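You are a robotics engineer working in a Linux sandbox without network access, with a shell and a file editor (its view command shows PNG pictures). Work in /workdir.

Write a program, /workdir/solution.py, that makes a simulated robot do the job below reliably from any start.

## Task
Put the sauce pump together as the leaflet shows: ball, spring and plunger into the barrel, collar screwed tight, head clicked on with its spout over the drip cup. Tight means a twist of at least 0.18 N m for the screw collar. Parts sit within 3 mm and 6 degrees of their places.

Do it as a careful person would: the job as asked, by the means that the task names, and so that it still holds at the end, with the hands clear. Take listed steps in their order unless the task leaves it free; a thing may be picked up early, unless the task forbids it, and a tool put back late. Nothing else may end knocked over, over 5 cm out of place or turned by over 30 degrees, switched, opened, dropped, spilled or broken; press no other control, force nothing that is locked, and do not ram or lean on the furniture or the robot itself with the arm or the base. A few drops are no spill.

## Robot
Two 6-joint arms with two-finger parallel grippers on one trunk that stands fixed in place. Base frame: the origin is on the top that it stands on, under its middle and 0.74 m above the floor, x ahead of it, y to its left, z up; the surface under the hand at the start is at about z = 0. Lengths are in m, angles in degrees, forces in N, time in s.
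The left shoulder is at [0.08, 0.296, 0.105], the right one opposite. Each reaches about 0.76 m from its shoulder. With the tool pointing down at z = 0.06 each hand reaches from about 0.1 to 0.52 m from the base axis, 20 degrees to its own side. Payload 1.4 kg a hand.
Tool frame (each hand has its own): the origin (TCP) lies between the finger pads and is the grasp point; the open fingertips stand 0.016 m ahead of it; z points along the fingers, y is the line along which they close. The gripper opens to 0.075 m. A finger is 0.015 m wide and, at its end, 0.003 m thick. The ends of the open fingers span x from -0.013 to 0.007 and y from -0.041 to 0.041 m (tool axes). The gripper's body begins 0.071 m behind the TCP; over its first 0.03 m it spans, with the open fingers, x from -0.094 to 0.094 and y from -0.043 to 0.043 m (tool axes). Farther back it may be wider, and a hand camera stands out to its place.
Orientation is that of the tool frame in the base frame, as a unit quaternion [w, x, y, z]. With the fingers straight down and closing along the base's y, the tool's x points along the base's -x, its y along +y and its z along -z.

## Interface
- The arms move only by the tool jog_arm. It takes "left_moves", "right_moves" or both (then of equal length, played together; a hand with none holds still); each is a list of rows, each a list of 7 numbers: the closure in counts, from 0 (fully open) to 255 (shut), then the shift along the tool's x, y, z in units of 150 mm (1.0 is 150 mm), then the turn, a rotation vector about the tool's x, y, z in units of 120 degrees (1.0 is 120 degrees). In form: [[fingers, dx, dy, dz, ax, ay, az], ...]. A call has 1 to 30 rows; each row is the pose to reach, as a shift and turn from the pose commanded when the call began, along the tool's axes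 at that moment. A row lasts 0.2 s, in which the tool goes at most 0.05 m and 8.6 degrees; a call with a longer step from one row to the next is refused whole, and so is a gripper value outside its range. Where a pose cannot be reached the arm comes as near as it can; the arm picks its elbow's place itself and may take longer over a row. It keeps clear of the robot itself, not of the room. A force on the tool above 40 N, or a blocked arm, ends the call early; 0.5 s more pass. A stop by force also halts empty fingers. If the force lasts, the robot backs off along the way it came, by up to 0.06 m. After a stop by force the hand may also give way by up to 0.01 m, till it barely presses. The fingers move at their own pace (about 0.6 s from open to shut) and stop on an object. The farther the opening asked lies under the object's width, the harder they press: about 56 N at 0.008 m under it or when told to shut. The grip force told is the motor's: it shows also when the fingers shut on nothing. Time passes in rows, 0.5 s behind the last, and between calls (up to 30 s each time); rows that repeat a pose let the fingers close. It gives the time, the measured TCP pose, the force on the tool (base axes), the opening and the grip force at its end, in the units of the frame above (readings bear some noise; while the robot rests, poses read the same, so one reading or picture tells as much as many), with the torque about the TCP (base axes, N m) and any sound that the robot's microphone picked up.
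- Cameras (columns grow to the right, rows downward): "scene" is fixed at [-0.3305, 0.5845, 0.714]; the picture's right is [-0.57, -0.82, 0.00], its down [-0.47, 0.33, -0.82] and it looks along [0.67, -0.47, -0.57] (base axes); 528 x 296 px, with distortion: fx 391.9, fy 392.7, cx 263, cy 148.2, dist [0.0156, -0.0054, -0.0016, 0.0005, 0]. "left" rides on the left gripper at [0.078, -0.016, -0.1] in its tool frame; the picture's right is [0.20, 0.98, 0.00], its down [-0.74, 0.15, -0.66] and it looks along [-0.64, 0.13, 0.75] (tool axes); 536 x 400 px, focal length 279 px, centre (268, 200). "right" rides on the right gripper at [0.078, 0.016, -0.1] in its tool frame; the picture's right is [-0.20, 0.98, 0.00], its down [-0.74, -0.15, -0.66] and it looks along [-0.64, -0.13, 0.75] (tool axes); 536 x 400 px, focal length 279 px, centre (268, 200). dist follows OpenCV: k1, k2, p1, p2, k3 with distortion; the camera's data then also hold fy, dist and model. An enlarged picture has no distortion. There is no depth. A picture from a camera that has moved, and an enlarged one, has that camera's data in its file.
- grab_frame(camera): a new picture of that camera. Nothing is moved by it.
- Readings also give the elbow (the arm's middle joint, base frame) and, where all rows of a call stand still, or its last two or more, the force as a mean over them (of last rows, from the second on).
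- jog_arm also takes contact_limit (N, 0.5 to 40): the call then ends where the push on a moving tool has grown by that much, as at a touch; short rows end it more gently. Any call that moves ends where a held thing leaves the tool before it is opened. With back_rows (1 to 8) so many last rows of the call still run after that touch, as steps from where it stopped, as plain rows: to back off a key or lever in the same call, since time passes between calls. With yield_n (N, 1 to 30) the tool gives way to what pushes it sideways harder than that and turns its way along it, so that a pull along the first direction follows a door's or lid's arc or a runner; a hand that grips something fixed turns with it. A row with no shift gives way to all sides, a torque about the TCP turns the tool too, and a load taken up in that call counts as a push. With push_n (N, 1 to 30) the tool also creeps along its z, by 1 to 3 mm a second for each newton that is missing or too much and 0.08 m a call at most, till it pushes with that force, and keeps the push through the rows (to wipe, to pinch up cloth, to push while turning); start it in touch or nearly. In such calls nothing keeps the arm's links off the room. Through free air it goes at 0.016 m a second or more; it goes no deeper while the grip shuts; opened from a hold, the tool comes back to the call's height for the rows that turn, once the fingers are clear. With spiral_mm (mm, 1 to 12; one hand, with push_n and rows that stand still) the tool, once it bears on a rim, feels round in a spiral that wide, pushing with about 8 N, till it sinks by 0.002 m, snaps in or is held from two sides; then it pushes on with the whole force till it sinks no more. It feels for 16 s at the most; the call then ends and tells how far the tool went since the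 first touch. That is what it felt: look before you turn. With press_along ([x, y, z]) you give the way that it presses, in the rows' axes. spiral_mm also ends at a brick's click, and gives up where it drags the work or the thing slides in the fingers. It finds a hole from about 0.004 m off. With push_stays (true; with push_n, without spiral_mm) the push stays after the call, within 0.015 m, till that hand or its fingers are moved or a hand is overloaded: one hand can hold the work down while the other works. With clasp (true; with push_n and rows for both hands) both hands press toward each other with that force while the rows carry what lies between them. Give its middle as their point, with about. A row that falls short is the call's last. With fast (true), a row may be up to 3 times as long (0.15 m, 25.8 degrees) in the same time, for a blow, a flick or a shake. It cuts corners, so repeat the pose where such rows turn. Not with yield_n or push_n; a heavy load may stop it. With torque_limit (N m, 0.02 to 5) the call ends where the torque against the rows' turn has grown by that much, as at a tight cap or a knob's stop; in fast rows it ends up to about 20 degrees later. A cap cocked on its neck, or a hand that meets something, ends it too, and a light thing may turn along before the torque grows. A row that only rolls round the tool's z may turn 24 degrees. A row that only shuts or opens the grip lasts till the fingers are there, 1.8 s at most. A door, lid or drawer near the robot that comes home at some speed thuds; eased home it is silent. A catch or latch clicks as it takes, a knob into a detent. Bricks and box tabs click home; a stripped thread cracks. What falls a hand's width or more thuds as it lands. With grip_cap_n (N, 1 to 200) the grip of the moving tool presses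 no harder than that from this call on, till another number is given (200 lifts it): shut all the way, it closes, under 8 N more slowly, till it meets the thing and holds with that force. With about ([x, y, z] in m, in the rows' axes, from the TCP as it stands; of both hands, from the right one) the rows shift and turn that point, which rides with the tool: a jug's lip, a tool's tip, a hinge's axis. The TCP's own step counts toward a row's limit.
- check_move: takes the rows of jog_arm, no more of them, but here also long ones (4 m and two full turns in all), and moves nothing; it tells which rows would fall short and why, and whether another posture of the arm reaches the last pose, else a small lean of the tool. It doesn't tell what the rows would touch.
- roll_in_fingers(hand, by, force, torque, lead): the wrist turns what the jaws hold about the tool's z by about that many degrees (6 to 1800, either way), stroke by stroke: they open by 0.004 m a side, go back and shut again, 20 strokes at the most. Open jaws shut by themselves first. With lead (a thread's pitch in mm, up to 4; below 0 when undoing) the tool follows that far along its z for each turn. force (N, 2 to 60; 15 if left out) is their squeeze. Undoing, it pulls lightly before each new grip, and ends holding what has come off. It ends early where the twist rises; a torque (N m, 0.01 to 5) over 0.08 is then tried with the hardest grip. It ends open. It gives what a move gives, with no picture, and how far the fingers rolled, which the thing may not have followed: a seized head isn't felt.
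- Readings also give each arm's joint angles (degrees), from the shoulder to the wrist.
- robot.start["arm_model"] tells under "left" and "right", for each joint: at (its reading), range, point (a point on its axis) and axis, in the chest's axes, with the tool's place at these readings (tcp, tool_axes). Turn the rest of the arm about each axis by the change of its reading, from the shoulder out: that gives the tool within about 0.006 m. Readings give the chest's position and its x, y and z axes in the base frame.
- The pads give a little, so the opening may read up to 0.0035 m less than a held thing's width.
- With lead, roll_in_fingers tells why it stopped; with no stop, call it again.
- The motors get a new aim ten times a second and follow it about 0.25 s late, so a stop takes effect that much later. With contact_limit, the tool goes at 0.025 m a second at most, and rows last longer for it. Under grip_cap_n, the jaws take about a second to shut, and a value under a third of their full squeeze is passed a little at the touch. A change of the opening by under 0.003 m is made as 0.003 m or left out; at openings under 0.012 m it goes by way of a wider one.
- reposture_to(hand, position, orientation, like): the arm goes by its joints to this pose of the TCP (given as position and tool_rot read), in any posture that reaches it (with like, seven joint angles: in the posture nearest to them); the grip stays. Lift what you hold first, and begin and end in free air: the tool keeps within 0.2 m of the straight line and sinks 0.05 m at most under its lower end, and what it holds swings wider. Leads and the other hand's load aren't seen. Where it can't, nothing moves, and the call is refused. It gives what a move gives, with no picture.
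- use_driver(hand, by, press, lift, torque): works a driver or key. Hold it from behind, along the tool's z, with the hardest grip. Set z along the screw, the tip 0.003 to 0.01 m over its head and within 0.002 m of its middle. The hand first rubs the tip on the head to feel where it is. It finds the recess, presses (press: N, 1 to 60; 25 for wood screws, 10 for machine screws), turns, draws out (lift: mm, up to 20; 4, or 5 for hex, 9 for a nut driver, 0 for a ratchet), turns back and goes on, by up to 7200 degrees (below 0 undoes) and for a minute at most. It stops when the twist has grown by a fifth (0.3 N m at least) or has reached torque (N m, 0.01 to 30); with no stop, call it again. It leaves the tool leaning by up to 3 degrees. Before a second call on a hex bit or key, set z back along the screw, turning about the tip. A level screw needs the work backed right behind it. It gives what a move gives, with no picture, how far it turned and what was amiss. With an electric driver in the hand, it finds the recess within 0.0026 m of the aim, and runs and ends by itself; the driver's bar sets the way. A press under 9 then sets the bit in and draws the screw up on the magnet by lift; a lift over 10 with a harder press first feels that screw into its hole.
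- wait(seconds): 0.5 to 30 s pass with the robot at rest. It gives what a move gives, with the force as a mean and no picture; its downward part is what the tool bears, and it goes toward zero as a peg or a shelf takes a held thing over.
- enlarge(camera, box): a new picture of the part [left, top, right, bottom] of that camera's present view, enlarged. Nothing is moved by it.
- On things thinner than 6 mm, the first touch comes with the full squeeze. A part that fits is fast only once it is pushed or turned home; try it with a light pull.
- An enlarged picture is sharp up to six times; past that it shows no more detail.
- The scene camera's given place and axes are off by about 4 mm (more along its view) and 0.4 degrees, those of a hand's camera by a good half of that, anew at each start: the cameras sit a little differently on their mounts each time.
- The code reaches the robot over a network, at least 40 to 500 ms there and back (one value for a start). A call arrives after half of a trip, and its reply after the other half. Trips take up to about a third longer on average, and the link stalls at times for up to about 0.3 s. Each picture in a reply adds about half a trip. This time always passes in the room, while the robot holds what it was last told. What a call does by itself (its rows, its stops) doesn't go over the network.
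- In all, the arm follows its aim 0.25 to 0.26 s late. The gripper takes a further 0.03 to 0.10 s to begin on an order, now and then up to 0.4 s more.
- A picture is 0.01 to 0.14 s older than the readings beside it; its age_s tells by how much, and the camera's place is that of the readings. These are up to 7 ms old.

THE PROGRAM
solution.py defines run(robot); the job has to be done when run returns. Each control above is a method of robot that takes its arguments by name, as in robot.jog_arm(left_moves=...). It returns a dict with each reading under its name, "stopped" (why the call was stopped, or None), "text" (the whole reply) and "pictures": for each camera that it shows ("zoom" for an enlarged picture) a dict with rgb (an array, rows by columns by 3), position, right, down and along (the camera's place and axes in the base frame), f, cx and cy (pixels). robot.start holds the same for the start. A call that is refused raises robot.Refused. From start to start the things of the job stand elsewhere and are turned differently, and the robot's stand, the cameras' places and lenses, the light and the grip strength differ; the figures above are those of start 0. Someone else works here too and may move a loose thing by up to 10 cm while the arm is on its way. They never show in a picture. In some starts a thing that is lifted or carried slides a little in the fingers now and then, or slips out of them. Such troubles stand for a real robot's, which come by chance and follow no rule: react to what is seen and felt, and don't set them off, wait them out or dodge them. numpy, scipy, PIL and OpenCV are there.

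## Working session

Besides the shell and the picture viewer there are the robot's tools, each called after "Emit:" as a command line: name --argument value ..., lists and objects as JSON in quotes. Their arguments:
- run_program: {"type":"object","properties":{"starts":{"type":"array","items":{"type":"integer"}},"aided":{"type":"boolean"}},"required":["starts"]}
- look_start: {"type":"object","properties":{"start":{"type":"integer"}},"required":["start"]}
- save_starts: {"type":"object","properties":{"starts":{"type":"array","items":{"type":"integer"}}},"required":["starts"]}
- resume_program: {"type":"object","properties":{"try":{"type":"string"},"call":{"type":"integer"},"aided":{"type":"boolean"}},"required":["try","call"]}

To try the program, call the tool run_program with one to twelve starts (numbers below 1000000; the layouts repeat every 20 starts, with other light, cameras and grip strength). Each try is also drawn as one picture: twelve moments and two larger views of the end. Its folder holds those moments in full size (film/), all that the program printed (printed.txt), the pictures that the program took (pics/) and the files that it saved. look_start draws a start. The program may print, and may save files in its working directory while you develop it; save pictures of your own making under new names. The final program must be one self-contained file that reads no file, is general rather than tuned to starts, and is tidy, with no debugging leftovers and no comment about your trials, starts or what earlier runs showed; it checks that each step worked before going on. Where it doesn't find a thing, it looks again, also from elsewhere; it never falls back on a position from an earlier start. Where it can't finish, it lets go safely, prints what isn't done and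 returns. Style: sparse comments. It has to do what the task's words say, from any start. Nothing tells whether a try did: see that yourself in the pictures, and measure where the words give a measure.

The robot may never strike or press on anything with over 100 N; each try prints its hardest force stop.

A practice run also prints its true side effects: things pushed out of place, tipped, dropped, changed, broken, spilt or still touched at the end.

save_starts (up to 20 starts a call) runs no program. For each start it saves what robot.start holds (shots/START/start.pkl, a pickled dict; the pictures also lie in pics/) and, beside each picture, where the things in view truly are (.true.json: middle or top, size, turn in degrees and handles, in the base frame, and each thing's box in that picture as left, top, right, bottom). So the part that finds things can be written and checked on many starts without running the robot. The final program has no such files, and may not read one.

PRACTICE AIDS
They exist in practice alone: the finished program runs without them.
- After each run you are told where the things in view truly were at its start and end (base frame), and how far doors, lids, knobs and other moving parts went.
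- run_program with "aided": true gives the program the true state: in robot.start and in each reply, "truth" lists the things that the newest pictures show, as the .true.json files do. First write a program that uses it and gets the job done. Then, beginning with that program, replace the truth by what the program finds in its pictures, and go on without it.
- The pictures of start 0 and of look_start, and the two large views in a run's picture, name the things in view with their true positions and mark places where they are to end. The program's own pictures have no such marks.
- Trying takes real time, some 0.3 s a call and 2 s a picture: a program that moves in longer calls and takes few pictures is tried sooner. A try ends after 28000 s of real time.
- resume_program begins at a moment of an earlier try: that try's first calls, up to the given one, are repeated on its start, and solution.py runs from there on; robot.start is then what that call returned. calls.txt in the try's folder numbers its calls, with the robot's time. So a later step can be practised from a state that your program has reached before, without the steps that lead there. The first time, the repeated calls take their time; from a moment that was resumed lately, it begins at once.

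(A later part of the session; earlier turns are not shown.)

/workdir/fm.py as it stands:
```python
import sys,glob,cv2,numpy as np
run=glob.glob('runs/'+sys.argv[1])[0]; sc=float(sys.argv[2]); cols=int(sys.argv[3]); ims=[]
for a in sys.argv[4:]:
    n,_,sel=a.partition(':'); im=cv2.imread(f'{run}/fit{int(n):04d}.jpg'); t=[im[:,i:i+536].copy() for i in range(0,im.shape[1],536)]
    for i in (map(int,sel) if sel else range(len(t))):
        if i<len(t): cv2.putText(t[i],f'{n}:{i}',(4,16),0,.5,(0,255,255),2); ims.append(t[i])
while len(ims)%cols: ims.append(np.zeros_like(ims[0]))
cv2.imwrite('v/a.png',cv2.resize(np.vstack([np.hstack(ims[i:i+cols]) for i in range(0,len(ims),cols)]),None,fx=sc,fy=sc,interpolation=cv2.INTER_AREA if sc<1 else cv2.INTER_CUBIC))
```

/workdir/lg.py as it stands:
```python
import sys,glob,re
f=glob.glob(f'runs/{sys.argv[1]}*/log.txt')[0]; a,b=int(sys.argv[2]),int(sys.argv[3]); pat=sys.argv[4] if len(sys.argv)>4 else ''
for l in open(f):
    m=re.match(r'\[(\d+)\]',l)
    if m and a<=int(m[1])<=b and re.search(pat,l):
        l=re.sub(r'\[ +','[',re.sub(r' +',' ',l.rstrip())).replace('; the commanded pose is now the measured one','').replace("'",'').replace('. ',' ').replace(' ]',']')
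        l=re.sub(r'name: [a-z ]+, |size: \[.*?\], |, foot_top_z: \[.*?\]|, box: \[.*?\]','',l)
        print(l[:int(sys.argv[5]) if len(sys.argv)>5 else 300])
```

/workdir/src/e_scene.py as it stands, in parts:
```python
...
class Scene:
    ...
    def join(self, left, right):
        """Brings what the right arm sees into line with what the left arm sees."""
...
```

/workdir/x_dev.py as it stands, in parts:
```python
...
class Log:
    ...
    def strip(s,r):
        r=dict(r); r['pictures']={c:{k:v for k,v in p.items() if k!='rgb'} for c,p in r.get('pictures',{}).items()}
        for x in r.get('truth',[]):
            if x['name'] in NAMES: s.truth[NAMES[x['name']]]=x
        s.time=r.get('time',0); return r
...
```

Emit:
run_program --starts '[0,2,3,9,12,13]' --aided true

```text
start 0: the program ran to its end; ended at 1824 s after 1316 calls; force stops 0; side effects: none; picture: runs/020_start0/film.png
truly, at the start (base frame, m): sauce pump jar middle [0.219, 0.043, 0.054], turned -82.0 degrees; square pump lid middle [0.259, 0.253, 0.026], turned -89.0 degrees; pump barrel middle [0.416, 0.245, 0.069], turned -85.0 degrees; valve ball middle [0.395, -0.14, 0.027], turned -90.0 degrees; pump spring middle [0.428, -0.012, 0.011], turned -10.0 degrees; pump plunger middle [0.366, 0.298, 0.078], turned -89.0 degrees; portion ring middle [0.413, -0.224, 0.015], turned -140.0 degrees; drip cup middle [0.243, -0.1, 0.024], turned -90.0 degrees; screw collar middle [0.32, -0.098, 0.027], turned -90.0 degrees; spout head middle [0.259, -0.214, 0.016], turned 140.0 degrees; left pump board middle [0.307, 0.254, 0.02], turned -89.0 degrees; sauce pump leaflet middle [0.567, 0.309, 0.133], turned -88.0 degrees; right pump board middle [0.315, -0.14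, 0.016], turned -90.0 degrees; napkin middle [0.399, -0.529, 0.021], its own corners [[0.52, -0.515, 0.001], [0.462, -0.596, 0.001], [0.266, -0.547, 0.001], [0.421, -0.435, 0.015]], 26% lying open
truly, at the end (base frame, m): sauce pump jar middle [0.219, 0.043, 0.054], turned -82.0 degrees; square pump lid middle [0.257, 0.048, 0.117], turned -82.0 degrees; pump barrel middle [0.257, 0.049, 0.088], turned -123.0 degrees; pump plunger middle [0.256, 0.048, 0.157], turned -144.0 degrees; portion ring middle [0.257, 0.049, 0.161], turned -106.0 degrees; drip cup middle [0.243, -0.1, 0.024], turned -90.0 degrees; screw collar middle [0.257, 0.048, 0.137], turned -82.0 degrees; spout head middle [0.423, 0.021, 0.013], turned -90.0 degrees; left pump board middle [0.307, 0.254, 0.02], turned -89.0 degrees; right pump board middle [0.315, -0.14, 0.016], turned -90.0 degrees; napkin middle [0.399, -0.529, 0.021], its own corners [[0.52, -0.515, 0.001], [0.462, -0.596, 0.001], [0.266, -0.547, 0.001], [0.421, -0.435, 0.015]], 26% lying open; sauce pump leaflet middle [0.567, 0.309, 0.133], turned -88.0 degrees
Setback: no grasp serves for the ball
Setback: the head does not go in
Setback: the head does not go in
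Setback: the head does not go in
Setback: the head does not go in
Setback: the head does not go in
Setback: the head does not go in
Setback: the head does not go in
GIVING UP the head could not be put in its place
built 7 cpu 278

start 2: the program ran to its end; ended at 1752 s after 1322 calls; force stops 0; side effects: none; picture: runs/020_start2/film.png
truly, at the start (base frame, m): sauce pump jar middle [0.285, 0.071, 0.054], turned -90.0 degrees; square pump lid middle [0.222, 0.23, 0.026], turned -40.0 degrees; pump barrel middle [0.423, 0.273, 0.069], turned -81.0 degrees; valve ball middle [0.395, -0.14, 0.027], turned -90.0 degrees; pump spring middle [0.399, -0.177, 0.039], turned 73.0 degrees; pump plunger middle [0.375, 0.282, 0.078], turned -90.0 degrees; portion ring middle [0.217, -0.154, 0.015], turned -81.0 degrees; drip cup middle [0.392, -0.048, 0.022], turned 179.0 degrees; screw collar middle [0.32, -0.098, 0.027], turned -90.0 degrees; spout head middle [0.293, -0.212, 0.016], turned -150.0 degrees; left pump board middle [0.315, 0.24, 0.02], turned -90.0 degrees; right pump board middle [0.315, -0.14, 0.016], turned -90.0 degrees; sauce pump leaflet middle [0.583, 0.328, 0.133], turned -91.0 degrees; napkin middle [0.399, -0.529, 0.021], its own corners [[0.52, -0.515, 0.001], [0.462, -0.596, 0.001], [0.266, -0.547, 0.001], [0.421, -0.435, 0.015]], 26% lying open
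truly, at the end (base frame, m): sauce pump jar middle [0.285, 0.071, 0.054], turned -90.0 degrees; square pump lid middle [0.323, 0.07, 0.117], turned -91.0 degrees; pump barrel middle [0.323, 0.07, 0.088], turned -121.0 degrees; pump plunger middle [0.323, 0.07, 0.157], turned -136.0 degrees; portion ring middle [0.323, 0.07, 0.161], turned -59.0 degrees; drip cup middle [0.392, -0.048, 0.022], turned 179.0 degrees; screw collar middle [0.323, 0.07, 0.137], turned -88.0 degrees; spout head middle [0.283, -0.12, 0.022], turned 1.0 degrees; left pump board middle [0.315, 0.24, 0.02], turned -90.0 degrees; right pump board middle [0.315, -0.14, 0.016], turned -90.0 degrees; napkin middle [0.397, -0.529, 0.02], its own corners [[0.52, -0.507, 0.004], [0.463, -0.597, 0.001], [0.266, -0.547, 0.001], [0.406, -0.427, 0.001]], 27% lying open; sauce pump leaflet middle [0.583, 0.328, 0.133], turned -91.0 degrees
Setback: the ball is not where it was
Setback: the head does not go in
Setback: the head does not go in
Setback: the head does not go in
Setback: the head does not go in
Setback: the head does not go in
Setback: the head does not go in
Setback: the head does not go in
GIVING UP the head could not be put in its place
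built 7 cpu 269

start 3: the program ran to its end; ended at 987 s after 709 calls; force stops 0; side effects: pump ring is still touched; picture: runs/020_start3/film.png
truly, at the start (base frame, m): sauce pump jar middle [0.28, -0.057, 0.054], turned -97.0 degrees; square pump lid middle [0.221, 0.124, 0.026], turned 150.0 degrees; pump barrel middle [0.375, 0.098, 0.071], turned -90.0 degrees; valve ball middle [0.395, -0.24, 0.027], turned -90.0 degrees; pump spring middle [0.413, -0.107, 0.011], turned 1.0 degrees; pump plunger middle [0.375, 0.182, 0.078], turned -90.0 degrees; portion ring middle [0.433, -0.326, 0.011], turned 116.0 degrees; screw collar middle [0.32, -0.198, 0.027], turned -90.0 degrees; spout head middle [0.29, -0.285, 0.022], turned -90.0 degrees; right pump board middle [0.315, -0.24, 0.016], turned -90.0 degrees; left pump board middle [0.315, 0.14, 0.02], turned -90.0 degrees; sauce pump leaflet middle [0.596, 0.196, 0.133], turned -91.0 degrees; napkin middle [0.399, -0.629, 0.021], its own corners [[0.52, -0.615, 0.001], [0.462, -0.696, 0.001], [0.266, -0.647, 0.001], [0.421, -0.535, 0.015]], 26% lying open
truly, at the end (base frame, m): sauce pump jar middle [0.28, -0.057, 0.054], turned -97.0 degrees; square pump lid middle [0.317, -0.062, 0.117], turned 172.0 degrees; pump barrel middle [0.317, -0.061, 0.088], turned -97.0 degrees; pump spring middle [0.317, -0.061, 0.07], turned 135.0 degrees; pump plunger middle [0.317, -0.062, 0.157], turned -124.0 degrees; portion ring middle [0.251, -0.329, 0.195], turned 134.0 degrees; drip cup middle [0.191, -0.215, 0.021], turned 76.0 degrees; screw collar middle [0.317, -0.062, 0.137], turned -72.0 degrees; spout head middle [0.29, -0.285, 0.022], turned -90.0 degrees; right pump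 board middle [0.315, -0.24, 0.016], turned -90.0 degrees; left pump board middle [0.315, 0.14, 0.02], turned -90.0 degrees; sauce pump leaflet middle [0.596, 0.196, 0.133], turned -91.0 degrees; napkin middle [0.399, -0.629, 0.021], its own corners [[0.52, -0.615, 0.001], [0.462, -0.696, 0.001], [0.266, -0.647, 0.001], [0.421, -0.535, 0.015]], 26% lying open
Setback: no grasp serves for the ball
Setback: the collar does not go in
Setback: the ring does not go in
Setback: there is no place to lay the ring down
Setback: there is no place to lay the ring down
Setback: there is no place to lay the ring down
Setback: there is no place to lay the ring down
Setback: there is no place to lay the ring down
Setback: there is no place to lay the ring down
GIVING UP the ring could not be put in its place
Setback: there is no place to lay the ring down
built 6 cpu 189

start 9: the program ran to its end; ended at 1056 s after 598 calls; force stops 0; side effects: none; picture: runs/020_start9/film.png
truly, at the start (base frame, m): sauce pump jar middle [0.269, 0.049, 0.054], turned -91.0 degrees; square pump lid middle [0.189, 0.212, 0.026], turned -162.0 degrees; pump barrel middle [0.365, 0.21, 0.069], turned -161.0 degrees; pump spring middle [0.346, -0.189, 0.039], turned -13.0 degrees; pump plunger middle [0.324, 0.273, 0.078], turned -92.0 degrees; portion ring middle [0.386, -0.126, 0.012], turned 159.0 degrees; drip cup middle [0.175, -0.09, 0.024], turned 76.0 degrees; screw collar middle [0.27, -0.098, 0.027], turned -90.0 degrees; spout head middle [0.266, -0.21, 0.016], turned 148.0 degrees; sauce pump leaflet middle [0.545, 0.353, 0.133], turned -90.0 degrees; left pump board middle [0.263, 0.233, 0.02], turned -92.0 degrees; right pump board middle [0.265, -0.14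, 0.016], turned -90.0 degrees; napkin middle [0.349, -0.529, 0.021], its own corners [[0.47, -0.515, 0.001], [0.412, -0.596, 0.001], [0.216, -0.547, 0.001], [0.371, -0.435, 0.015]], 26% lying open
truly, at the end (base frame, m): sauce pump jar middle [0.269, 0.049, 0.054], turned -91.0 degrees; square pump lid middle [0.307, 0.048, 0.117], turned 178.0 degrees; pump barrel middle [0.307, 0.049, 0.088], turned 168.0 degrees; pump spring middle [0.307, 0.049, 0.07], turned 26.0 degrees; portion ring middle [0.307, 0.048, 0.161], turned -139.0 degrees; drip cup middle [0.243, 0.266, 0.024], turned 74.0 degrees; screw collar middle [0.307, 0.048, 0.137], turned -95.0 degrees; spout head middle [0.262, 0.046, 0.213], turned -87.0 degrees; left pump board middle [0.263, 0.233, 0.02], turned -92.0 degrees; right pump board middle [0.265, -0.14, 0.016], turned -90.0 degrees; napkin middle [0.349, -0.529, 0.021], its own corners [[0.47, -0.515, 0.001], [0.412, -0.596, 0.001], [0.216, -0.547, 0.001], [0.371, -0.434, 0.015]], 26% lying open; sauce pump leaflet middle [0.545, 0.353, 0.133], turned -90.0 degrees
Setback: the pump is not where it was
Setback: there is no place to lay the cup down
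Setback: there is no place to lay the cup down
Setback: there is no place to lay the cup down
Setback: there is no place to lay the cup down
Setback: the jar is nowhere to be seen
Setback: the jar is nowhere to be seen
GIVING UP the cup could not be put in its place
built 8 cpu 210

start 12: the program ran to its end; ended at 1195 s after 689 calls; force stops 0; side effects: none; picture: runs/020_start12/film.png
truly, at the start (base frame, m): sauce pump jar middle [0.255, 0.0, 0.054], turned -90.0 degrees; square pump lid middle [0.191, 0.157, 0.026], turned 150.0 degrees; pump barrel middle [0.325, 0.148, 0.071], turned -90.0 degrees; valve ball middle [0.345, -0.19, 0.027], turned -90.0 degrees; pump spring middle [0.393, -0.101, 0.03], turned -52.0 degrees; pump plunger middle [0.325, 0.232, 0.078], turned -90.0 degrees; portion ring middle [0.376, -0.267, 0.015], turned 65.0 degrees; drip cup middle [0.156, -0.129, 0.024], turned -155.0 degrees; screw collar middle [0.312, -0.132, 0.027], turned 30.0 degrees; spout head middle [0.226, -0.26, 0.016], turned -155.0 degrees; sauce pump leaflet middle [0.533, 0.299, 0.133], turned -92.0 degrees; left pump board middle [0.265, 0.19, 0.02], turned -90.0 degrees; right pump board middle [0.265, -0.19, 0.016], turned -90.0 degrees; napkin middle [0.349, -0.579, 0.021], its own corners [[0.47, -0.565, 0.001], [0.412, -0.646, 0.001], [0.216, -0.597, 0.001], [0.371, -0.485, 0.015]], 26% lying open
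truly, at the end (base frame, m): sauce pump jar middle [0.255, 0.0, 0.054], turned -90.0 degrees; square pump lid middle [0.293, 0.0, 0.117], turned 180.0 degrees; pump barrel middle [0.293, 0.001, 0.088], turned -103.0 degrees; pump plunger middle [0.293, 0.0, 0.157], turned -121.0 degrees; portion ring middle [0.293, 0.0, 0.161], turned 99.0 degrees; drip cup middle [0.191, -0.001, 0.021], turned -127.0 degrees; screw collar middle [0.293, 0.0, 0.137], turned 22.0 degrees; spout head middle [0.249, 0.001, 0.212], turned -91.0 degrees; left pump board middle [0.265, 0.19, 0.02], turned -90.0 degrees; right pump board middle [0.266, -0.19, 0.016], turned -90.0 degrees; sauce pump leaflet middle [0.533, 0.299, 0.133], turned -92.0 degrees; napkin middle [0.349, -0.579, 0.021], its own corners [[0.47, -0.565, 0.001], [0.412, -0.646, 0.001], [0.216, -0.597, 0.001], [0.371, -0.485, 0.015]], 26% lying open
built 9 cpu 181

start 13: the program ran to its end; ended at 1153 s after 807 calls; force stops 0; side effects: none; picture: runs/020_start13/film.png
truly, at the start (base frame, m): sauce pump jar middle [0.308, 0.053, 0.054], turned -89.0 degrees; square pump lid middle [0.225, 0.214, 0.026], turned 46.0 degrees; pump barrel middle [0.377, 0.202, 0.071], turned -89.0 degrees; valve ball middle [0.395, -0.14, 0.027], turned -90.0 degrees; pump spring middle [0.295, -0.132, 0.039], turned -116.0 degrees; pump plunger middle [0.375, 0.286, 0.078], turned -89.0 degrees; portion ring middle [0.437, -0.137, 0.012], turned -93.0 degrees; drip cup middle [0.243, -0.1, 0.024], turned -90.0 degrees; screw collar middle [0.406, -0.234, 0.025], turned 48.0 degrees; spout head middle [0.29, -0.185, 0.022], turned -90.0 degrees; left pump board middle [0.316, 0.242, 0.02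], turned -89.0 degrees; sauce pump leaflet middle [0.581, 0.319, 0.133], turned -94.0 degrees; right pump board middle [0.315, -0.14, 0.016], turned -90.0 degrees; napkin middle [0.399, -0.529, 0.021], its own corners [[0.52, -0.515, 0.001], [0.462, -0.596, 0.001], [0.266, -0.547, 0.001], [0.421, -0.435, 0.015]], 26% lying open
truly, at the end (base frame, m): sauce pump jar middle [0.308, 0.053, 0.054], turned -89.0 degrees; square pump lid middle [0.346, 0.053, 0.117], turned 0.0 degrees; pump barrel middle [0.346, 0.054, 0.088], turned -120.0 degrees; valve ball middle [0.346, 0.054, 0.042], turned -117.0 degrees; pump spring middle [0.345, 0.054, 0.07], turned -83.0 degrees; pump plunger middle [0.345, 0.054, 0.157], turned -135.0 degrees; portion ring middle [0.346, 0.054, 0.161], turned -50.0 degrees; drip cup middle [0.244, 0.051, 0.021], turned -78.0 degrees; screw collar middle [0.346, 0.053, 0.137], turned 155.0 degrees; spout head middle [0.3, 0.053, 0.212], turned -89.0 degrees; left pump board middle [0.316, 0.242, 0.02], turned -89.0 degrees; right pump board middle [0.315, -0.14, 0.016], turned -90.0 degrees; napkin middle [0.399, -0.529, 0.021], its own corners [[0.52, -0.515, 0.001], [0.462, -0.596, 0.001], [0.266, -0.547, 0.001], [0.421, -0.435, 0.015]], 26% lying open; sauce pump leaflet middle [0.581, 0.319, 0.133], turned -94.0 degrees
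Setback: the head does not go in
Setback: the head does not go in
built 9 cpu 198
```

```bash
cd /workdir && python3 lg.py 020_start0 0 800 '[<>!] |=====|heard|stop|Trace' 130 | grep -v '> \(carry\|grasp\|lower\|check\)' | head -80
```

```text
[40] > confirm barrel
[46] < confirm barrel (True, array([419.7, 247.4, 68.5]), barrel[0.416, 0.245, 0.069]y-85.0t0)
[46] > confirm spring
[53] < confirm spring (True, array([430.3, -9.4, 9]), spring[0.428, -0.012, 0.011]y-10.0t90)
[53] > confirm ball
[59] < confirm ball (False, array([445.9, -484.4, 11.6]), ball[0.395, -0.14, 0.027]y-90.0t0)
[59] > confirm ball
[66] < confirm ball (True, array([237 , -119.6, 15.8]), ball[0.395, -0.14, 0.027]y-90.0t0)
[66] ===== survey t=0 cpu=86
[77] < grasp lid (left, cost 2.4 tilt 12)
[84] > line_up lid
[101] < lower lid (-0.5, lid[0.256, 0.047, 0.117]y-82.0t0)
[108] < check lid (array([0.8, -0.3, 0.4, 0.2]), lid[0.256, 0.047, 0.117]y-82.0t0)
[108] ===== lid t=0 cpu=93
[120] < grasp barrel (left, cost 2.6 tilt 38)
[128] > line_up barrel
[164] < lower barrel (4.1, barrel[0.257, 0.047, 0.093]y-123.0t1)
[171] < check barrel (array([0.6, -0.3, 0.2, 0]), barrel[0.257, 0.048, 0.089]y-123.0t0)
[171] ===== barrel t=0 cpu=101
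[171] !! carry ball no grasp serves for the ball
[171] > find ball
[179] > confirm ball
[185] < confirm ball (False, array([212.1, -224.1, 17.7]), ball[0.395, -0.14, 0.027]y-90.0t0)
[185] > confirm ball
[191] < confirm ball (True, array([395.6, -137.5, 28.4]), ball[0.395, -0.14, 0.027]y-90.0t0)
[202] < grasp ball (right, cost 3.0 tilt 20)
[209] > line_up ball
[221] < lower ball (117.9, ball[0.257, 0.048, 0.16]y-67.0t2)
[223] r 2 at [257.9 49.1 172.7] F [0.7 -0.6 -0.9] M [0 0 0.] w 20.5 g 0 {heard: thud}
[232] < check ball (array([0.1, -0.1, 0 , 0]), ball[0.256, 0.048, 0.042]y-97.0t42)
[232] ===== ball t=0 cpu=129
[244] < grasp spring (left, cost 3.6 tilt 70)
[252] > line_up spring
[272] < lower spring (76.1, spring[0.256, 0.048, 0.146]y148.0t1)
[283] < check spring (array([0.7, -0.7, 0 , 0]), spring[0.257, 0.048, 0.071]y148.0t0)
[283] ===== spring t=0 cpu=143
[294] < grasp plunger (left, cost 2.6 tilt 32)
[302] > line_up plunger
[326] < lower plunger (-0.1, plunger[0.257, 0.049, 0.157]y-142.0t1)
[333] < check plunger (array([0.5, -1 , 0 , 0]), plunger[0.257, 0.048, 0.157]y-142.0t0)
[333] ===== plunger t=0 cpu=151
[345] < grasp collar (right, cost 2.5 tilt 38)
[352] > line_up collar
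[386] < lower collar (9.5, collar[0.256, 0.048, 0.147]y-69.0t0)
[393] < check collar (array([1.1, 9 , 0.2, 0]), collar[0.256, 0.048, 0.147]y-69.0t0)
[393] > screw
[476] < check collar (array([1 , 0.2, 0.3, 0]), collar[0.257, 0.048, 0.137]y-83.0t0)
[476] < screw True
[476] ===== collar t=0 cpu=163
[488] < grasp ring (right, cost 2.5 tilt 32)
[495] > line_up ring
[519] < lower ring (5.4, ring[0.256, 0.049, 0.166]y-105.0t1)
[526] < check ring (array([0.9, 0 , 1.6, 0]), ring[0.257, 0.049, 0.161]y-106.0t0)
[526] ===== ring t=0 cpu=169
[538] < grasp head (right, cost 3.8 tilt 32)
[546] > line_up head
[571] < lower head (9.4, head[0.212, 0.043, 0.222]y-82.0t2)
[572] > line_up head
[587] < lower head (9.2, head[0.213, 0.043, 0.222]y-82.0t2)
[588] > line_up head
[603] < lower head (9.7, head[0.213, 0.042, 0.222]y-82.0t2)
[604] > line_up head
[619] < lower head (9.5, head[0.213, 0.043, 0.222]y-82.0t2)
[620] !! carry head the head does not go in
[621] > set_down
[631] > find head
[638] > confirm head
[645] < confirm head (True, array([425.3, 21.6, 13.2]), head[0.422, 0.019, 0.013]y-89.0t3)
[657] < grasp head (right, cost 2.5 tilt 32)
[664] > line_up head
[680] < lower head (9.6, head[0.213, 0.043, 0.222]y-82.0t2)
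[681] > line_up head
[696] < lower head (9.5, head[0.213, 0.043, 0.222]y-82.0t2)
[697] > line_up head
[712] < lower head (9.6, head[0.212, 0.043, 0.222]y-82.0t2)
[713] > line_up head
[728] < lower head (9.7, head[0.212, 0.043, 0.222]y-82.0t3)
[729] !! carry head the head does not go in
[730] > set_down
[740] > find head
```

```bash
cd /workdir && cat > st.py <<'E'
import sys,glob,re
# compact story of runs: st.py RUNGLOB [from] [to]
for d in sorted(glob.glob(f'runs/{sys.argv[1]}')):
    a=int(sys.argv[2]) if len(sys.argv)>2 else 0; b=int(sys.argv[3]) if len(sys.argv)>3 else 99999; out=[]
    for l in open(d+'/log.txt'):
        m=re.match(r'\[(\d+)\] (.*)',l)
        if not m or not a<=int(m[1])<=b: continue
        n,s=m[1],re.sub(r' +',' ',m[2]).replace('array','').replace("'",'')
        if s.startswith('< confirm'):
            v=[float(x) for x in re.findall(r'-?\d+\.?\d*(?:e-?\d+)?',s.split(',',1)[1])]; ok='True' in s
            e=sum((v[i]-v[i+3]*1000)**2 for i in range(3))**.5 if len(v)>5 else -1
            out.append(f"{n}:{'+' if ok else '-'}{s.split()[2]}~{e:.0f}")
        elif s.startswith('< grasp'): out.append(f"{n}:G{s.split('(')[1][0]}{s.split()[-1][:-1]}")
        elif s.startswith('< lower'): out.append(f"L{s.split('(')[1].split(',')[0]}")
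        elif s.startswith('< check'): out.append('C'+re.sub(' ','',s.split('((')[1].split(')')[0]) if '((' in s else 'Clost')
        elif s.startswith('!!'):
            t='!'+s.split(' ',3)[-1]
            if not out or not out[-1].endswith(t): out.append(n+t)
        elif s.startswith('====='): out.append(f"={s.split()[1]}@{n}|")
        elif s.startswith(('> find','> set_down','> settle','> screw')): out.append(n+':'+s[2:].strip())
        elif 'heard' in s: out.append('♪'+s.split('heard: ')[1].strip('}'))
        elif 'Traceback' in s: out.append('CRASH')
    print(d[5:],' '.join(out),'\n')
E
python3 st.py '020_start[39]'; python3 st.py '020_start1*'; python3 st.py 020_start2 0 700
```

```text
020_start3 46:+barrel~1 53:+spring~2 59:+ball~210 =survey@59| 71:Gl20 L0.2 C[1.4,0.6,0.4,0.6] =lid@103| 115:Gr38 L2.7 C[0.3,-0.2,0.1,0.] =barrel@166| 166!no grasp serves for the ball 166:find ball 177:+ball~1 188:Gr20 L116.2 ♪thud C[1.,0.,0.,0.] =ball@218| 230:Gr70 L78.3 C[0.2,-0.4,0.7,0.] =spring@269| 280:Gl38 L-0.2 C[0.6,-0.6,0.2,0.] =plunger@319| 331:Gr38 L41.8 L56.9 L56.9 L57.3 439!the collar does not go in 440:set_down 450:find collar 462:+collar~1 473:Gr38 L9.3 C[1.,8.9,0.1,0.] 532:screw C[1.1,0.3,0.3,0.] =collar@613| 625:Gr32 L41.2 L41.2 L41.0 L41.1 700!the ring does not go in 701:set_down 701!is no place to lay the ring down 702:set_down 702!is no place to lay the ring down 703:set_down 703!is no place to lay the ring down 704:set_down 704!is no place to lay the ring down 705:set_down 705!is no place to lay the ring down 706:set_down 706!is no place to lay the ring down 706!the ring could not be put in its place 707:set_down 707!is no place to lay the ring down 

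020_start9 46:+barrel~3 53:+spring~4 59:-ball~375 66:+ball~164 =survey@66| 77:Gl12 L-0.3 C[1.1,0.3,0.5,0.2] =lid@110| 122:Gl32 L4.6 C[0.8,-0.1,0.4,0.] =barrel@173| 185:Gl26 L117.1 ♪thud C[0.5,0.2,0.,0.] =ball@215| 226:Gr26 L72.6 C[1.3,-0.4,0.3,0.] =spring@264| 276:Gl32 L-0.4 C[0.6,-0.9,0.3,0.] =plunger@315| 327:Gl32 L9.4 C[1.1,9.5,0.2,0.] 373:screw C[0.9,0.6,0.4,0.] =collar@453| 465:Gr38 L3.5 C[0.5,-0.,1.4,0.] =ring@503| 515:Gl45 L8.4 ♪snap C[0.6,-0.9,0.9,0.6] =head@552| 564:Gl52 580!the pump is not where it was 581:set_down 581!is no place to lay the cup down 582:set_down 582!is no place to lay the cup down 583:set_down 583!is no place to lay the cup down 584:set_down 584!is no place to lay the cup down 585:set_down 596:find jar 598!the jar is nowhere to be seen 598:find jar 598!the jar is nowhere to be seen 598!the cup could not be put in its place 

020_start12 46:+barrel~3 53:+spring~3 60:+ball~192 =survey@60| 71:Gl12 L0.6 C[0.4,0.5,0.5,0.] =lid@115| 127:Gl32 L3.1 C[0.2,-0.2,0.3,0.] =barrel@178| 190:Gr20 L117.0 ♪thud C[0.,-0.2,0.,0.] =ball@220| 231:Gr26 L75.4 C[1.5,0.9,0.6,0.] =spring@270| 281:Gl32 L-0.1 C[0.6,-1.,0.1,0.] =plunger@320| 332:Gr38 L9.0 C[0.4,9.3,0.3,0.] 392:screw C[1.5,0.5,0.2,0.] =collar@476| 488:Gr32 L5.4 C[0.5,-0.,1.5,0.] =ring@539| 551:Gr32 L9.1 L9.3 L8.7 ♪snap C[0.2,-0.7,0.7,0.2] =head@646| 657:Gl45 L-0.8 C[1.6,-0.1,1.4,0.] =cup@687| 

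020_start13 46:+barrel~1 53:+spring~2 59:-ball~349 66:+ball~160 =survey@66| 77:Gl12 L0.2 C[1.,0.7,0.4,0.2] =lid@108| 120:Gl38 L1.2 C[0.6,-0.1,0.5,0.] =barrel@171| 183:Gr26 L115.6 ♪thud C[0.2,-0.,0.,0.] =ball@213| 225:Gl26 L74.1 C[0.9,0.2,0.,0.] =spring@263| 274:Gl32 L-0.4 C[0.8,-1.2,0.1,0.] =plunger@313| 325:Gr38 L9.7 C[0.2,9.2,0.1,0.] 371:screw C[0.4,0.2,0.2,0.] =collar@452| 464:Gr38 L5.7 C[0.6,-0.,1.1,0.] =ring@503| 515:Gl32 L9.7 L9.5 L9.9 L9.9 589!the head does not go in 590:set_down 600:find head 610:+head~7 621:Gl32 L9.7 L9.4 L9.1 L9.8 694!the head does not go in 695:set_down 705:find head 715:+head~4 726:Gl32 L8.8 ♪snap C[0.5,-0.3,0.5,0.2] =head@763| 775:Gl52 L-1.0 C[1.2,0.1,0.2,0.] =cup@805| 

020_start2 46:+barrel~3 53:+spring~1 59:+ball~349 =survey@59| 71:Gl12 L1.5 C[0.5,0.3,0.2,0.1] =lid@102| 114:Gl38 L1.0 C[0.5,-0.2,0.4,0.] =barrel@165| 171!the ball is not where it was 171:find ball 183:+ball~290 195:Gl32 L117.6 ♪thud C[0.6,-0.,0.,0.] =ball@225| 236:Gr32 L73.4 C[1.,-0.1,0.4,0.] =spring@274| 286:Gl32 L0.0 C[0.6,-0.7,0.2,0.] =plunger@325| 337:Gr38 L9.5 C[0.8,9.4,0.1,0.] 385:screw C[1.1,0.5,0.,0.] =collar@472| 483:Gl32 L5.8 C[0.7,-0.,1.2,0.] =ring@544| 556:Gr38 L9.8 L10.0 L9.9 L9.6 631!the head does not go in 632:set_down 643:find head 654:+head~3 666:Gr38 L9.5 
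```

```bash
cd /workdir && python3 lg.py 020_start3 331 392 'adjust|[<>] |miss| at ' 250 | sed 's/jar s.*plunger s/plunger s/' | awk '!/ miss /{printf "\n%s",$0} / miss /{sub(/^\[[0-9]+\]/,"");printf "%s",$0}' | sed 's/M \[[^]]*\]//' | cut -c1-200 | head -64
```

```text
[331] r 2 at [312.7 -199.6 38.9] F [0.8 0.1 1]  w 49.8 g 37 {grip_cap_n: 40}
[331] < grasp collar (right, cost 2.5 tilt 38)
[332] r 12 at [310.8 -201.6 80.2] F [-0.9 -0.5 -2.2]  w 49.8 g 36
[333] r 23 at [312.4 -66.8 267.4] F [-1.8 -0.6 -2.7]  w 49.8 g 37
[334] l 11 at [265.2 81.5 250.6] F [-1.8 1.6 -2.6]  w 24.0 g 0
[338] adjust [r, l] plunger s0.83/221 d[0 0.1 -0.2] err[0 1.2 0.2] tilt 
[338] adjust [r, l] plunger s0.82/220 d[0 0.1 -0] err[0.1 1.2 0.2] tilt 0.4/0
[338] adjust [r, l] plunger s0.81/220 d[0 0.1 -0.1] err[0.1 1.3 0.2] tilt 0.4
[338] > line_up collar
[339] r 4 at [305.2 -69.9 270.5] F [3 0.9 3.3]  w 49.8 g 36
[340] r 2 at [305.7 -71.4 260.8] F [2.2 1.8 2]  w 49.8 g 37
[341] r 1 at [305.5 -71.1 258.1] F [1.8 0.9 1.7]  w 49.8 g 37 miss [-0.1 0.6 0.6] [0.2 0.1 0.1]
[342] r 1 at [305.6 -70.9 257.1] F [1.5 0.9 1.9]  w 49.8 g 37 miss [-0.2 0.4 -1] [0.1 0.2 0.1]
[343] r 1 at [304.3 -69.9 253.8] F [1 0.4 0.4]  w 49.8 g 37 miss [1.1 -0.6 -0.1] [0.2 0.1 -0.1]
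[347] adjust [r, l] plunger s0.90/267 d[-0 0.1 -0] err[-0.2 1.6 0.6] tilt 
[347] adjust [r, l] plunger s0.89/271 d[-0 0.1 0] err[-0.3 1.7 0.6] ti
[348] r 1 at [303.9 -69.9 251.9] F [2.1 1 2.7]  w 49.8 g 37 miss [0 -0.5 0.6] [0.1 0.1 -0.3]
[349] r 1 at [303.8 -70.2 250.6] F [1.1 0.8 1.3]  w 49.8 g 37 miss [0.1 -0.3 -0.1] [0.1 0.1 -0.3]
[349] > lower collar
[350] r 1 at [303.5 -70.5 245.8] F [1.2 0.4 2.2]  w 49.8 g 37 miss [0.4 0.1 0.1] [-0.1 0 -0.1]
[351] r 1 at [303.8 -70.5 243.7] F [1.4 -0.5 1.6]  w 49.8 g 36 miss [0.1 0.1 -0.2] [-0.1 0.2 -0.1]
[352] r 1 at [303.6 -71 240.2] F [1.1 0.3 0.8]  w 49.8 g 37 miss [0.3 0.5 0.8] [-0.1 0 -0.1]
[353] r 1 at [303.7 -70.9 238] F [1.1 0.9 2.1]  w 49.8 g 36 miss [0.2 0.5 0.5] [-0.1 0.1 -0.1]
[354] r 1 at [303.3 -70.8 233.6] F [1.2 -0.4 1.9]  w 49.8 g 37 miss [0.6 0.4 -0.1] [-0.2 0.1 0]
[355] r 1 at [303.8 -70.3 228.1] F [1.2 1.3 1.5]  w 49.8 g 37 miss [0.1 -0.2 0.4] [-0.1 0 -0.1]
[356] r 1 at [304.2 -70.1 222.7] F [1 2.5 2.1]  w 49.8 g 36 miss [-0.4 -0.3 0.8] [-0.1 0 0]
[357] r 1 at [304.5 -69.6 217.6] F [1 0.9 1.9]  w 49.8 g 37 miss [-0.6 -0.8 0.8] [-0.2 0.1 0]
[358] r 1 at [303.9 -70.1 213.8] F [0.2 0 -0.1]  w 49.8 g 37 miss [0 -0.4 -0.3] [-0 0.1 -0]
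[359] r 1 at [304.5 -69.2 209.8] F [1.4 1.4 1.4]  w 49.8 g 38 miss [-0.6 -1.2 -1.4] [-0.2 0.2 -0.1]
[360] r 1 at [305.7 -68.1 208] F [1.4 0.5 1.7]  w 49.8 g 37 miss [-1.9 -2.3 -4.8] [-0.8 0.9 -0]
[361] r 1 at [306 -68.9 201.9] F [0.7 1.1 1.5]  w 49.8 g 37 miss [-2.1 -1.5 -3.7] [-0.8 0.7 -0]
[362] r 1 at [304.9 -70.2 195.2] F [0.5 0 1]  w 49.8 g 37 miss [-1 -0.3 -1.8] [-0.2 0.3 0]
[363] r 1 at [306.3 -68.7 194.4] F [1.9 1.5 2.6]  w 49.8 g 36 miss [-2.4 -1.7 -6.3] [-0.9 0.8 0.1]
[364] r 1 at [307.3 -68 193.6] F [2.4 1.4 1.6]  w 49.8 g 37 miss [-3.3 -2.5 -10.8] [-1.5 1.6 0]
[364] < lower collar (41.8, collar[0.315, -0.063, 0.184]y-68.0t15)
[365] r 2 at [307.8 -68 194] F [-0.3 0.2 -0.2]  w 49.8 g 37
[365] > line_up collar
[366] r 5 at [303.7 -71.2 212.8] F [-1.3 -1.6 -4.1]  w 49.8 g 37
[367] r 1 at [304.9 -69.8 211.2] F [0.3 0.1 -0.4]  w 49.8 g 37
[368] r 1 at [305 -69.3 208.3] F [1.4 0.2 2.9]  w 49.8 g 36 miss [-1.1 -1.1 -2.2] [-0.2 0.5 -0]
[369] r 1 at [305.2 -68.7 206.5] F [2 2 2.9]  w 49.8 g 36 miss [-1.3 -1.7 -2.9] [-0.6 0.6 -0.2]
[370] r 1 at [303.7 -71 201.1] F [1.5 1 1.8]  w 49.8 g 36 miss [0.2 0.6 0.1] [-0.1 0.3 0.1]
[374] adjust [r, l] plunger s0.47/84 d[0.2 -0.1 -0.1] err[2.7 1.8 -1.
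[374] adjust [r, l] plunger s0.49/89 d[0.1 -0 -0] err[2.7 1.8 -1.2] tilt
[375] r 1 at [301.8 -73.2 200] F [2.3 1.6 1.3]  w 49.8 g 37 miss [-2.1 -0.2 -0.5] [-0.2 0.4 0.2]
[376] r 1 at [301.4 -72.8 199.8] F [1.3 1.4 0.8]  w 49.8 g 37 miss [-1.6 -0.5 -2.4] [-0.6 0.7 0.2]
[377] r 1 at [300.7 -71.9 199.2] F [0.9 -0.1 -0.6]  w 49.8 g 36 miss [-1 -1.5 -3.3] [-0.6 0.9 0.1]
[378] r 1 at [301.2 -71.7 196.9] F [1.5 1.8 1.3]  w 49.8 g 36 miss [-1.4 -1.6 -2] [-0.5 0.9 0.1]
[379] r 5 at [300.4 -73.4 215.1] F [-1.1 -1 -2]  w 49.8 g 37
[380] r 2 at [300.2 -72.7 212.3] F [1.8 0.5 1.1]  w 49.8 g 37
[381] r 1 at [300.6 -73.7 210.3] F [-0.2 0.3 0.5]  w 49.8 g 36 miss [-0.9 0.2 -3.8] [-0.5 0.4 0.1]
[382] r 1 at [302 -71.2 210] F [1.5 1.5 2.1]  w 49.8 g 37 miss [-2.3 -2.2 -6.2] [-1.1 1 0]
[383] r 1 at [302.5 -70.3 209.5] F [1.7 1.3 4]  w 49.8 g 36 miss [-2.7 -3.1 -8.6] [-1.7 2 0]
[387] adjust [r, l] plunger s0.83/92 d[-0.3 -0 -0] err[-0.5 1 -0.3] tilt 0.6/1 
[387] adjust [r, l] plunger s0.83/93 d[-0.2 0 -0] err[-0.5 1.1 -0.3] tilt 0.7/1 | col
[388] r 1 at [304.5 -67.4 210] F [0.7 0.8 5.2]  w 49.8 g 37 miss [-4.6 -3.2 -11.3] [-2.2 2.5 -0.1]
[389] r 1 at [303.3 -67.8 209.4] F [1.1 -0.1 5.6]  w 49.8 g 37 miss [-3.5 -2.9 -12.8] [-2.4 3 -0.1]
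[390] r 1 at [303.4 -67.4 208.9] F [0.8 -0.1 7.5]  w 49.8 g 36 miss [-3.5 -3.2 -14.1] [-2.6 3.5 0]
[391] r 1 at [304.1 -66.9 208.5] F [0.2 -1.6 8.1]  w 49.8 g 37 miss [-4.3 -3.7 -14.8] [-3.2 3.9 -0.1]
[392] r 3 at [299.9 -71.3 213.7] F [0.3 -0.6 -0.4]  w 49.8 g 36
```

```bash
cd /workdir && ls runs/020_start3/fit0[3-7]* | xargs -n1 basename | tr -d 'fit.jpg' | tr '\n' ' '; python3 fm.py 020_start3 0.72 4 347 374 642 660
```

```text
0319 0324 0338 0347 0374 0387 0400 0415 0431 0462 0466 0480 0489 0502 0532 0613 0618 0632 0641 0661 0677 0693 [ WARN:0@0.020] global loadsave.cpp:275 findDecoder imread_('runs/020_start3/fit0642.jpg'): can't open/read file: check file path/integrity
Traceback (most recent call last):
  File "/workdir/fm.py", line 4, in <module>
    n,_,sel=a.partition(':'); im=cv2.imread(f'{run}/fit{int(n):04d}.jpg'); t=[im[:,i:i+536].copy() for i in range(0,im.shape[1],536)]
                                                                                                                    ^^^^^^^^
AttributeError: 'NoneType' object has no attribute 'shape'
```

```bash
cd /workdir && python3 fm.py 020_start3 0.72 4 347 374 641 661
```

```text
(no output)
```

View /workdir/v/a.png

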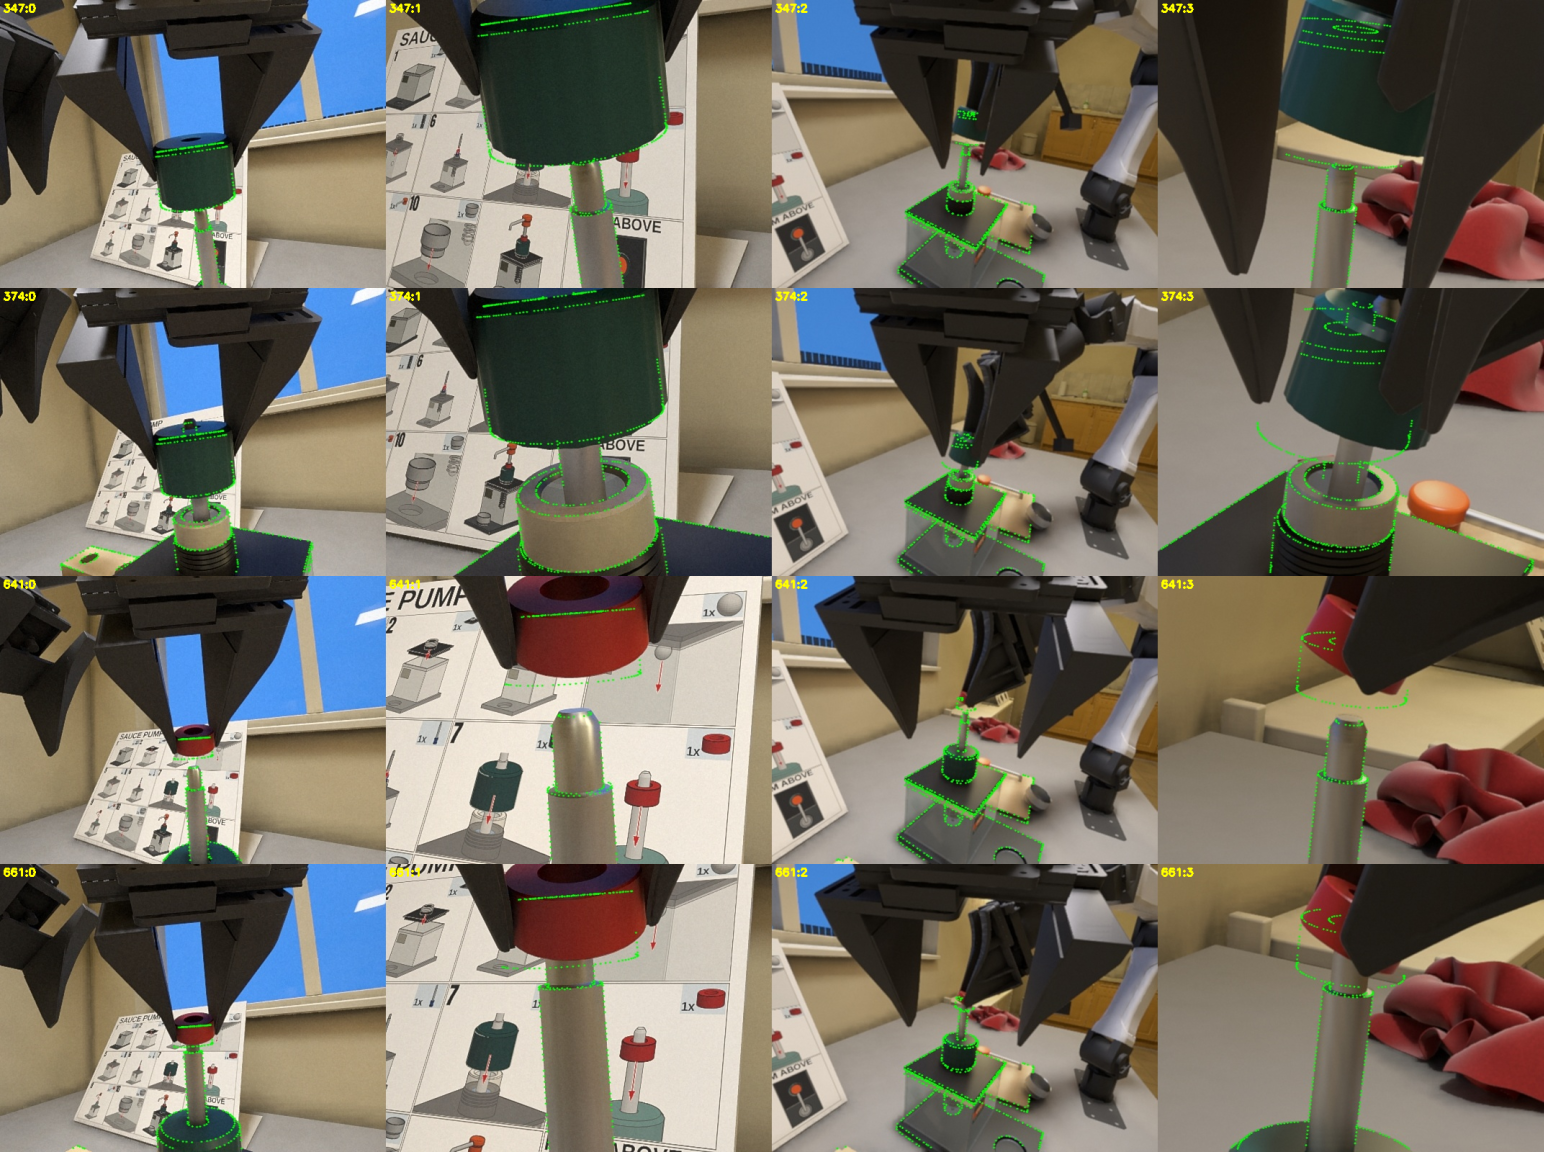

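```bash
cd /workdir && cat > af.py <<'E'
import sys,glob,re
# af.py RUN name [a b]: that part's fits
for d in sorted(glob.glob(f'runs/{sys.argv[1]}')):
    a,b=(int(sys.argv[3]),int(sys.argv[4])) if len(sys.argv)>3 else (0,99999); o={}
    for l in open(d+'/log.txt'):
        m=re.match(r'\[(\d+)\] adjust (\[.*?\]) (.*)',l)
        if m and a<=int(m[1])<=b:
            for p in m[3].split(' | '):
                if p.startswith(sys.argv[2]+' '): o[m[1]]=re.sub(r"[' ,]",'',m[2])+re.sub(r'\. ',' ',re.sub(r'\[ ','[',re.sub(' +',' ',re.sub(r'd\[.*?\]','',p[len(sys.argv[2]):].strip()))))
    print(d[5:],'; '.join(f'{k}{v}' for k,v in o.items()))
E
python3 af.py 020_start3 collar 0 540; python3 af.py 020_start3 ring; python3 af.py '020_start*' ball 0 240;  python3 af.py '020_start9' cup; python3 lg.py 020_start9 564 582 'adjust|!!' 420
```

```text
020_start3 40[lllllllllrrrrrrrrr]s0.66/534 err[-0.5 0.2 0.1] tilt 1.0/0; 324[r]s0.95/440 err[-0.5 0.5 0.9] tilt 0.1/0; 338[rl]s0.53/435 err[2.7 3.7 -5.7] tilt 12.4/0; 347[rl]s0.51/458 err[4.1 5.8 -4.1] tilt 0.2/13; 374[rl]s0.53/373 err[8.6 6.1 -5 ] tilt 0.7/13; 387[rl]s0.52/440 err[9 7.4 -4.2] tilt 2.6/15; 400[rl]s0.53/441 err[9.8 7.5 -4.1] tilt 2.5/15; 415[rl]s0.55/506 err[17.3 10.2 -4.1] tilt 0.5/13; 431[rl]s0.52/500 err[18.2 11 -4.7] tilt 0.2/13; 462[rr]s0.87/910 err[-1 0.1 0.6] tilt 0.4/0; 466[r]s0.95/435 err[-0.3 0.2 0.7] tilt 0.2/0; 480[rl]s0.91/359 err[-0.4 0.7 1.2] tilt 0.2/0; 489[rl]s0.92/366 err[0.1 0.4 0.8] tilt 0.1/0; 502[rl]s0.91/367 err[0.4 1.2 1.2] tilt 0.2/0; 532[lr]s0.89/613 err[-0.1 1 0.1] tilt 0.1/0
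020_start3 40[lllllllllrrrrrrrrr]s0.70/181 err[1 -0.7 -0.2] tilt 31.0/29; 618[r]s0.90/172 err[0.3 -0.5 0.5] tilt 29.4/29; 632[rl]s0.56/172 err[-2 1.7 -4.9] tilt 22.4/2; 641[rl]s0.63/174 err[0.4 2.4 -4.8] tilt 0.5/24; 661[rl]s0.64/171 err[-0.6 2.7 -4.6] tilt 0.2/24; 677[rl]s0.60/186 err[0.2 3.3 -4.9] tilt 0.6/23; 693[rl]s0.63/188 err[-0.3 3.6 -4.6] tilt 0.3/23
020_start0 59[rr]s0.51/187 err[78.7 -372.8 -24.3] tilt 6.2/0; 66[rl]s0.68/11 err[-120.4 48.4 -5 ] tilt 6.5/0; 185[rr]s0.44/200 err[-185 -91 -19.2] tilt 10.1/0; 191[rr]s0.84/200 err[0.1 1.7 0.7] tilt 0.4/0; 195[r]s0.82/100 err[0.7 2 0.8] tilt 0.4/0; 209[rl]s0.68/44 err[1 2.5 1.2] tilt 0.7/2; 218[rl]s0.76/62 err[1.3 3.3 1.1] tilt 0.5/2; 232[lr]s0.59/200 err[2.2 2.8 1 ] tilt 0.9/42
020_start12 60[rl]s0.73/18 err[2.5 -1.1 -0.6] tilt 0.1/0; 183[r]s0.73/100 err[4.1 0.4 -0.5] tilt 0.1/0; 197[rl]s0.79/40 err[2.3 0.9 1.1] tilt 0.4/18; 206[rl]s0.72/41 err[2.5 1.4 0.1] tilt 0.6/17; 220[lr]s0.61/200 err[2.7 0.4 0.5] tilt 0.0/90
020_start13 59[rr]s0.42/200 err[44.3 -344.3 -17.9] tilt 4.2/0; 66[rl]s0.66/36 err[-3.1 0.4 -0.8] tilt 0.1/0; 176[r]s0.87/100 err[0.6 1.9 -0.5] tilt 1.8/0; 190[rl]s0.72/44 err[-0.1 1.8 -0 ] tilt 1.8/2; 199[rl]s0.89/46 err[-0.5 1.9 0.3] tilt 0.2/3; 213[lr]s0.53/200 err[-1.1 1 1 ] tilt 1.3/52
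020_start2 59[rr]s0.62/170 err[82.5 -375.1 -23.7] tilt 5.4/0; 171[r]s0.53/100 err[86.4 -381.8 -23.4] tilt 4.3/0; 183[rr]s0.85/36 err[2.3 -0.2 0.3] tilt 0.0/0; 188[l]s0.86/100 err[1.6 -0.5 0.2] tilt 0.6/0; 202[lr]s0.85/84 err[2.6 -0.7 -0.3] tilt 0.6/7; 211[lr]s0.68/82 err[3.3 -1 -0.7] tilt 0.4/7; 225[lr]s0.66/165 err[1.4 1.1 0.6] tilt 0.0/113
020_start3 59[rr]s0.68/11 err[-220.6 35.3 -15.4] tilt 8.9/0; 177[rr]s0.79/200 err[-0.9 -0.4 2.2] tilt 2.7/0; 181[r]s0.79/100 err[-0.9 0.1 1.8] tilt 2.2/0; 195[rl]s0.81/41 err[0.7 0.6 1 ] tilt 4.2/5; 204[rl]s0.85/43 err[0.7 1.5 0.1] tilt 0.3/7; 218[rl]s0.61/200 err[-0.1 0.5 1 ] tilt 1.4/111
020_start9 59[rr]s0.49/113 err[43.5 -335.6 -14.7] tilt 7.2/0; 66[rl]s0.76/24 err[2.1 1.3 0.2] tilt 0.1/0; 178[l]s0.77/100 err[2.5 -0.2 0.3] tilt 0.1/0; 192[lr]s0.83/68 err[2.1 -0 0.9] tilt 0.7/1; 201[lr]s0.89/49 err[2.2 -0 0.7] tilt 0.6/1; 215[lr]s0.50/200 err[2.2 -0.5 1.1] tilt 0.0/147
020_start9 40[lllllllllrrrrrrrrr]s0.58/236 err[1.7 -0.4 -0.3] tilt 3.3/0; 557[l]s0.72/323 err[2.5 -1.3 -0.1] tilt 1.2/0; 571[lr]s0.74/299 err[5.2 -0.6 1.3] tilt 1.2/1
[571] adjust [l, r] jar s0.55/907 d[-0.2 -0.1 0.1] err[5.6 -0.6 1] tilt 0.1/0 | lid s0.74/23 d[0.3 -0.3 -0] err[3.8 -1.3 -0.3] tilt 0.6/0 | barrel s0.61/28 d[0.3 -0.4 0.4] err[2.9 -1.1 2] tilt 0.4/0 | plunger s0.00/0 d[0 0 0.] err[1.2 0 0.9] tilt 1.4/1 | collar s0.00/0 d[0 0 0.] err[2.2 0.5 0.8] tilt 0.2/0 | ring s0.00/0 d[0 0 0.] err[2.1 0.1 0.8] tilt 1.4/0 | head s0.00/0 d[0 0 0.] err[2.6 -0.6 1.2] tilt 0.9/1 | cup
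[580] !! line_up cup the pump is not where it was
[580] !! carry cup the pump is not where it was
[581] !! set_down there is no place to lay the cup down
[582] !! set_down there is no place to lay the cup down
```

```bash
cd /workdir && python3 fm.py 020_start3 0.72 4 338 632 480; python3 lg.py 020_start3 338 338 adjust 900 | sed 's/tilt [0-9./]*//g' | cut -c1-420
```

```text
[338] adjust [r, l] jar s0.69/61 d[0.1 -0 -0] err[0.4 0.7 0.8]  | lid s0.54/107 d[-0.4 -0.1 0.2] err[-0.5 0.6 1.2]  | barrel s0.64/45 d[0.1 0 -0.1] err[0.4 0.8 0.6]  | plunger s0.83/221 d[0 0.1 -0.2] err[0 1.2 0.2]  | collar s0.46/422 d[-0.1 -0 -0] err[-0.9 0.5 -6.6] 
[338] adjust [r, l] jar s0.72/69 d[-0 0 -0.] err[0.4 0.7 0.8]  | lid s0.54/105 d[-0.2 0 0.1] err[-0.6 0.6 1.3]  | barrel s0.66/45 d[0 -0 -0.1] err[0.4 0.8 0.6]  | plunger s0.82/220 d[0 0.1 -0] err[0.1 1.2 0.2]  | collar s0.55/426 d[-0.2 -0 0.2] err[3.1 2.5 -5.8] 
[338] adjust [r, l] jar s0.73/74 d[-0 0 -0.] err[0.4 0.7 0.8]  | lid s0.55/105 d[-0.1 0.1 0] err[-0.7 0.7 1.3]  | barrel s0.66/45 d[0 -0 -0.1] err[0.4 0.8 0.5]  | plunger s0.81/220 d[0 0.1 -0.1] err[0.1 1.3 0.2]  | collar s0.53/435 d[-0.4 -0.2 0.3] err[2.7 3.7 -5.7] 
```

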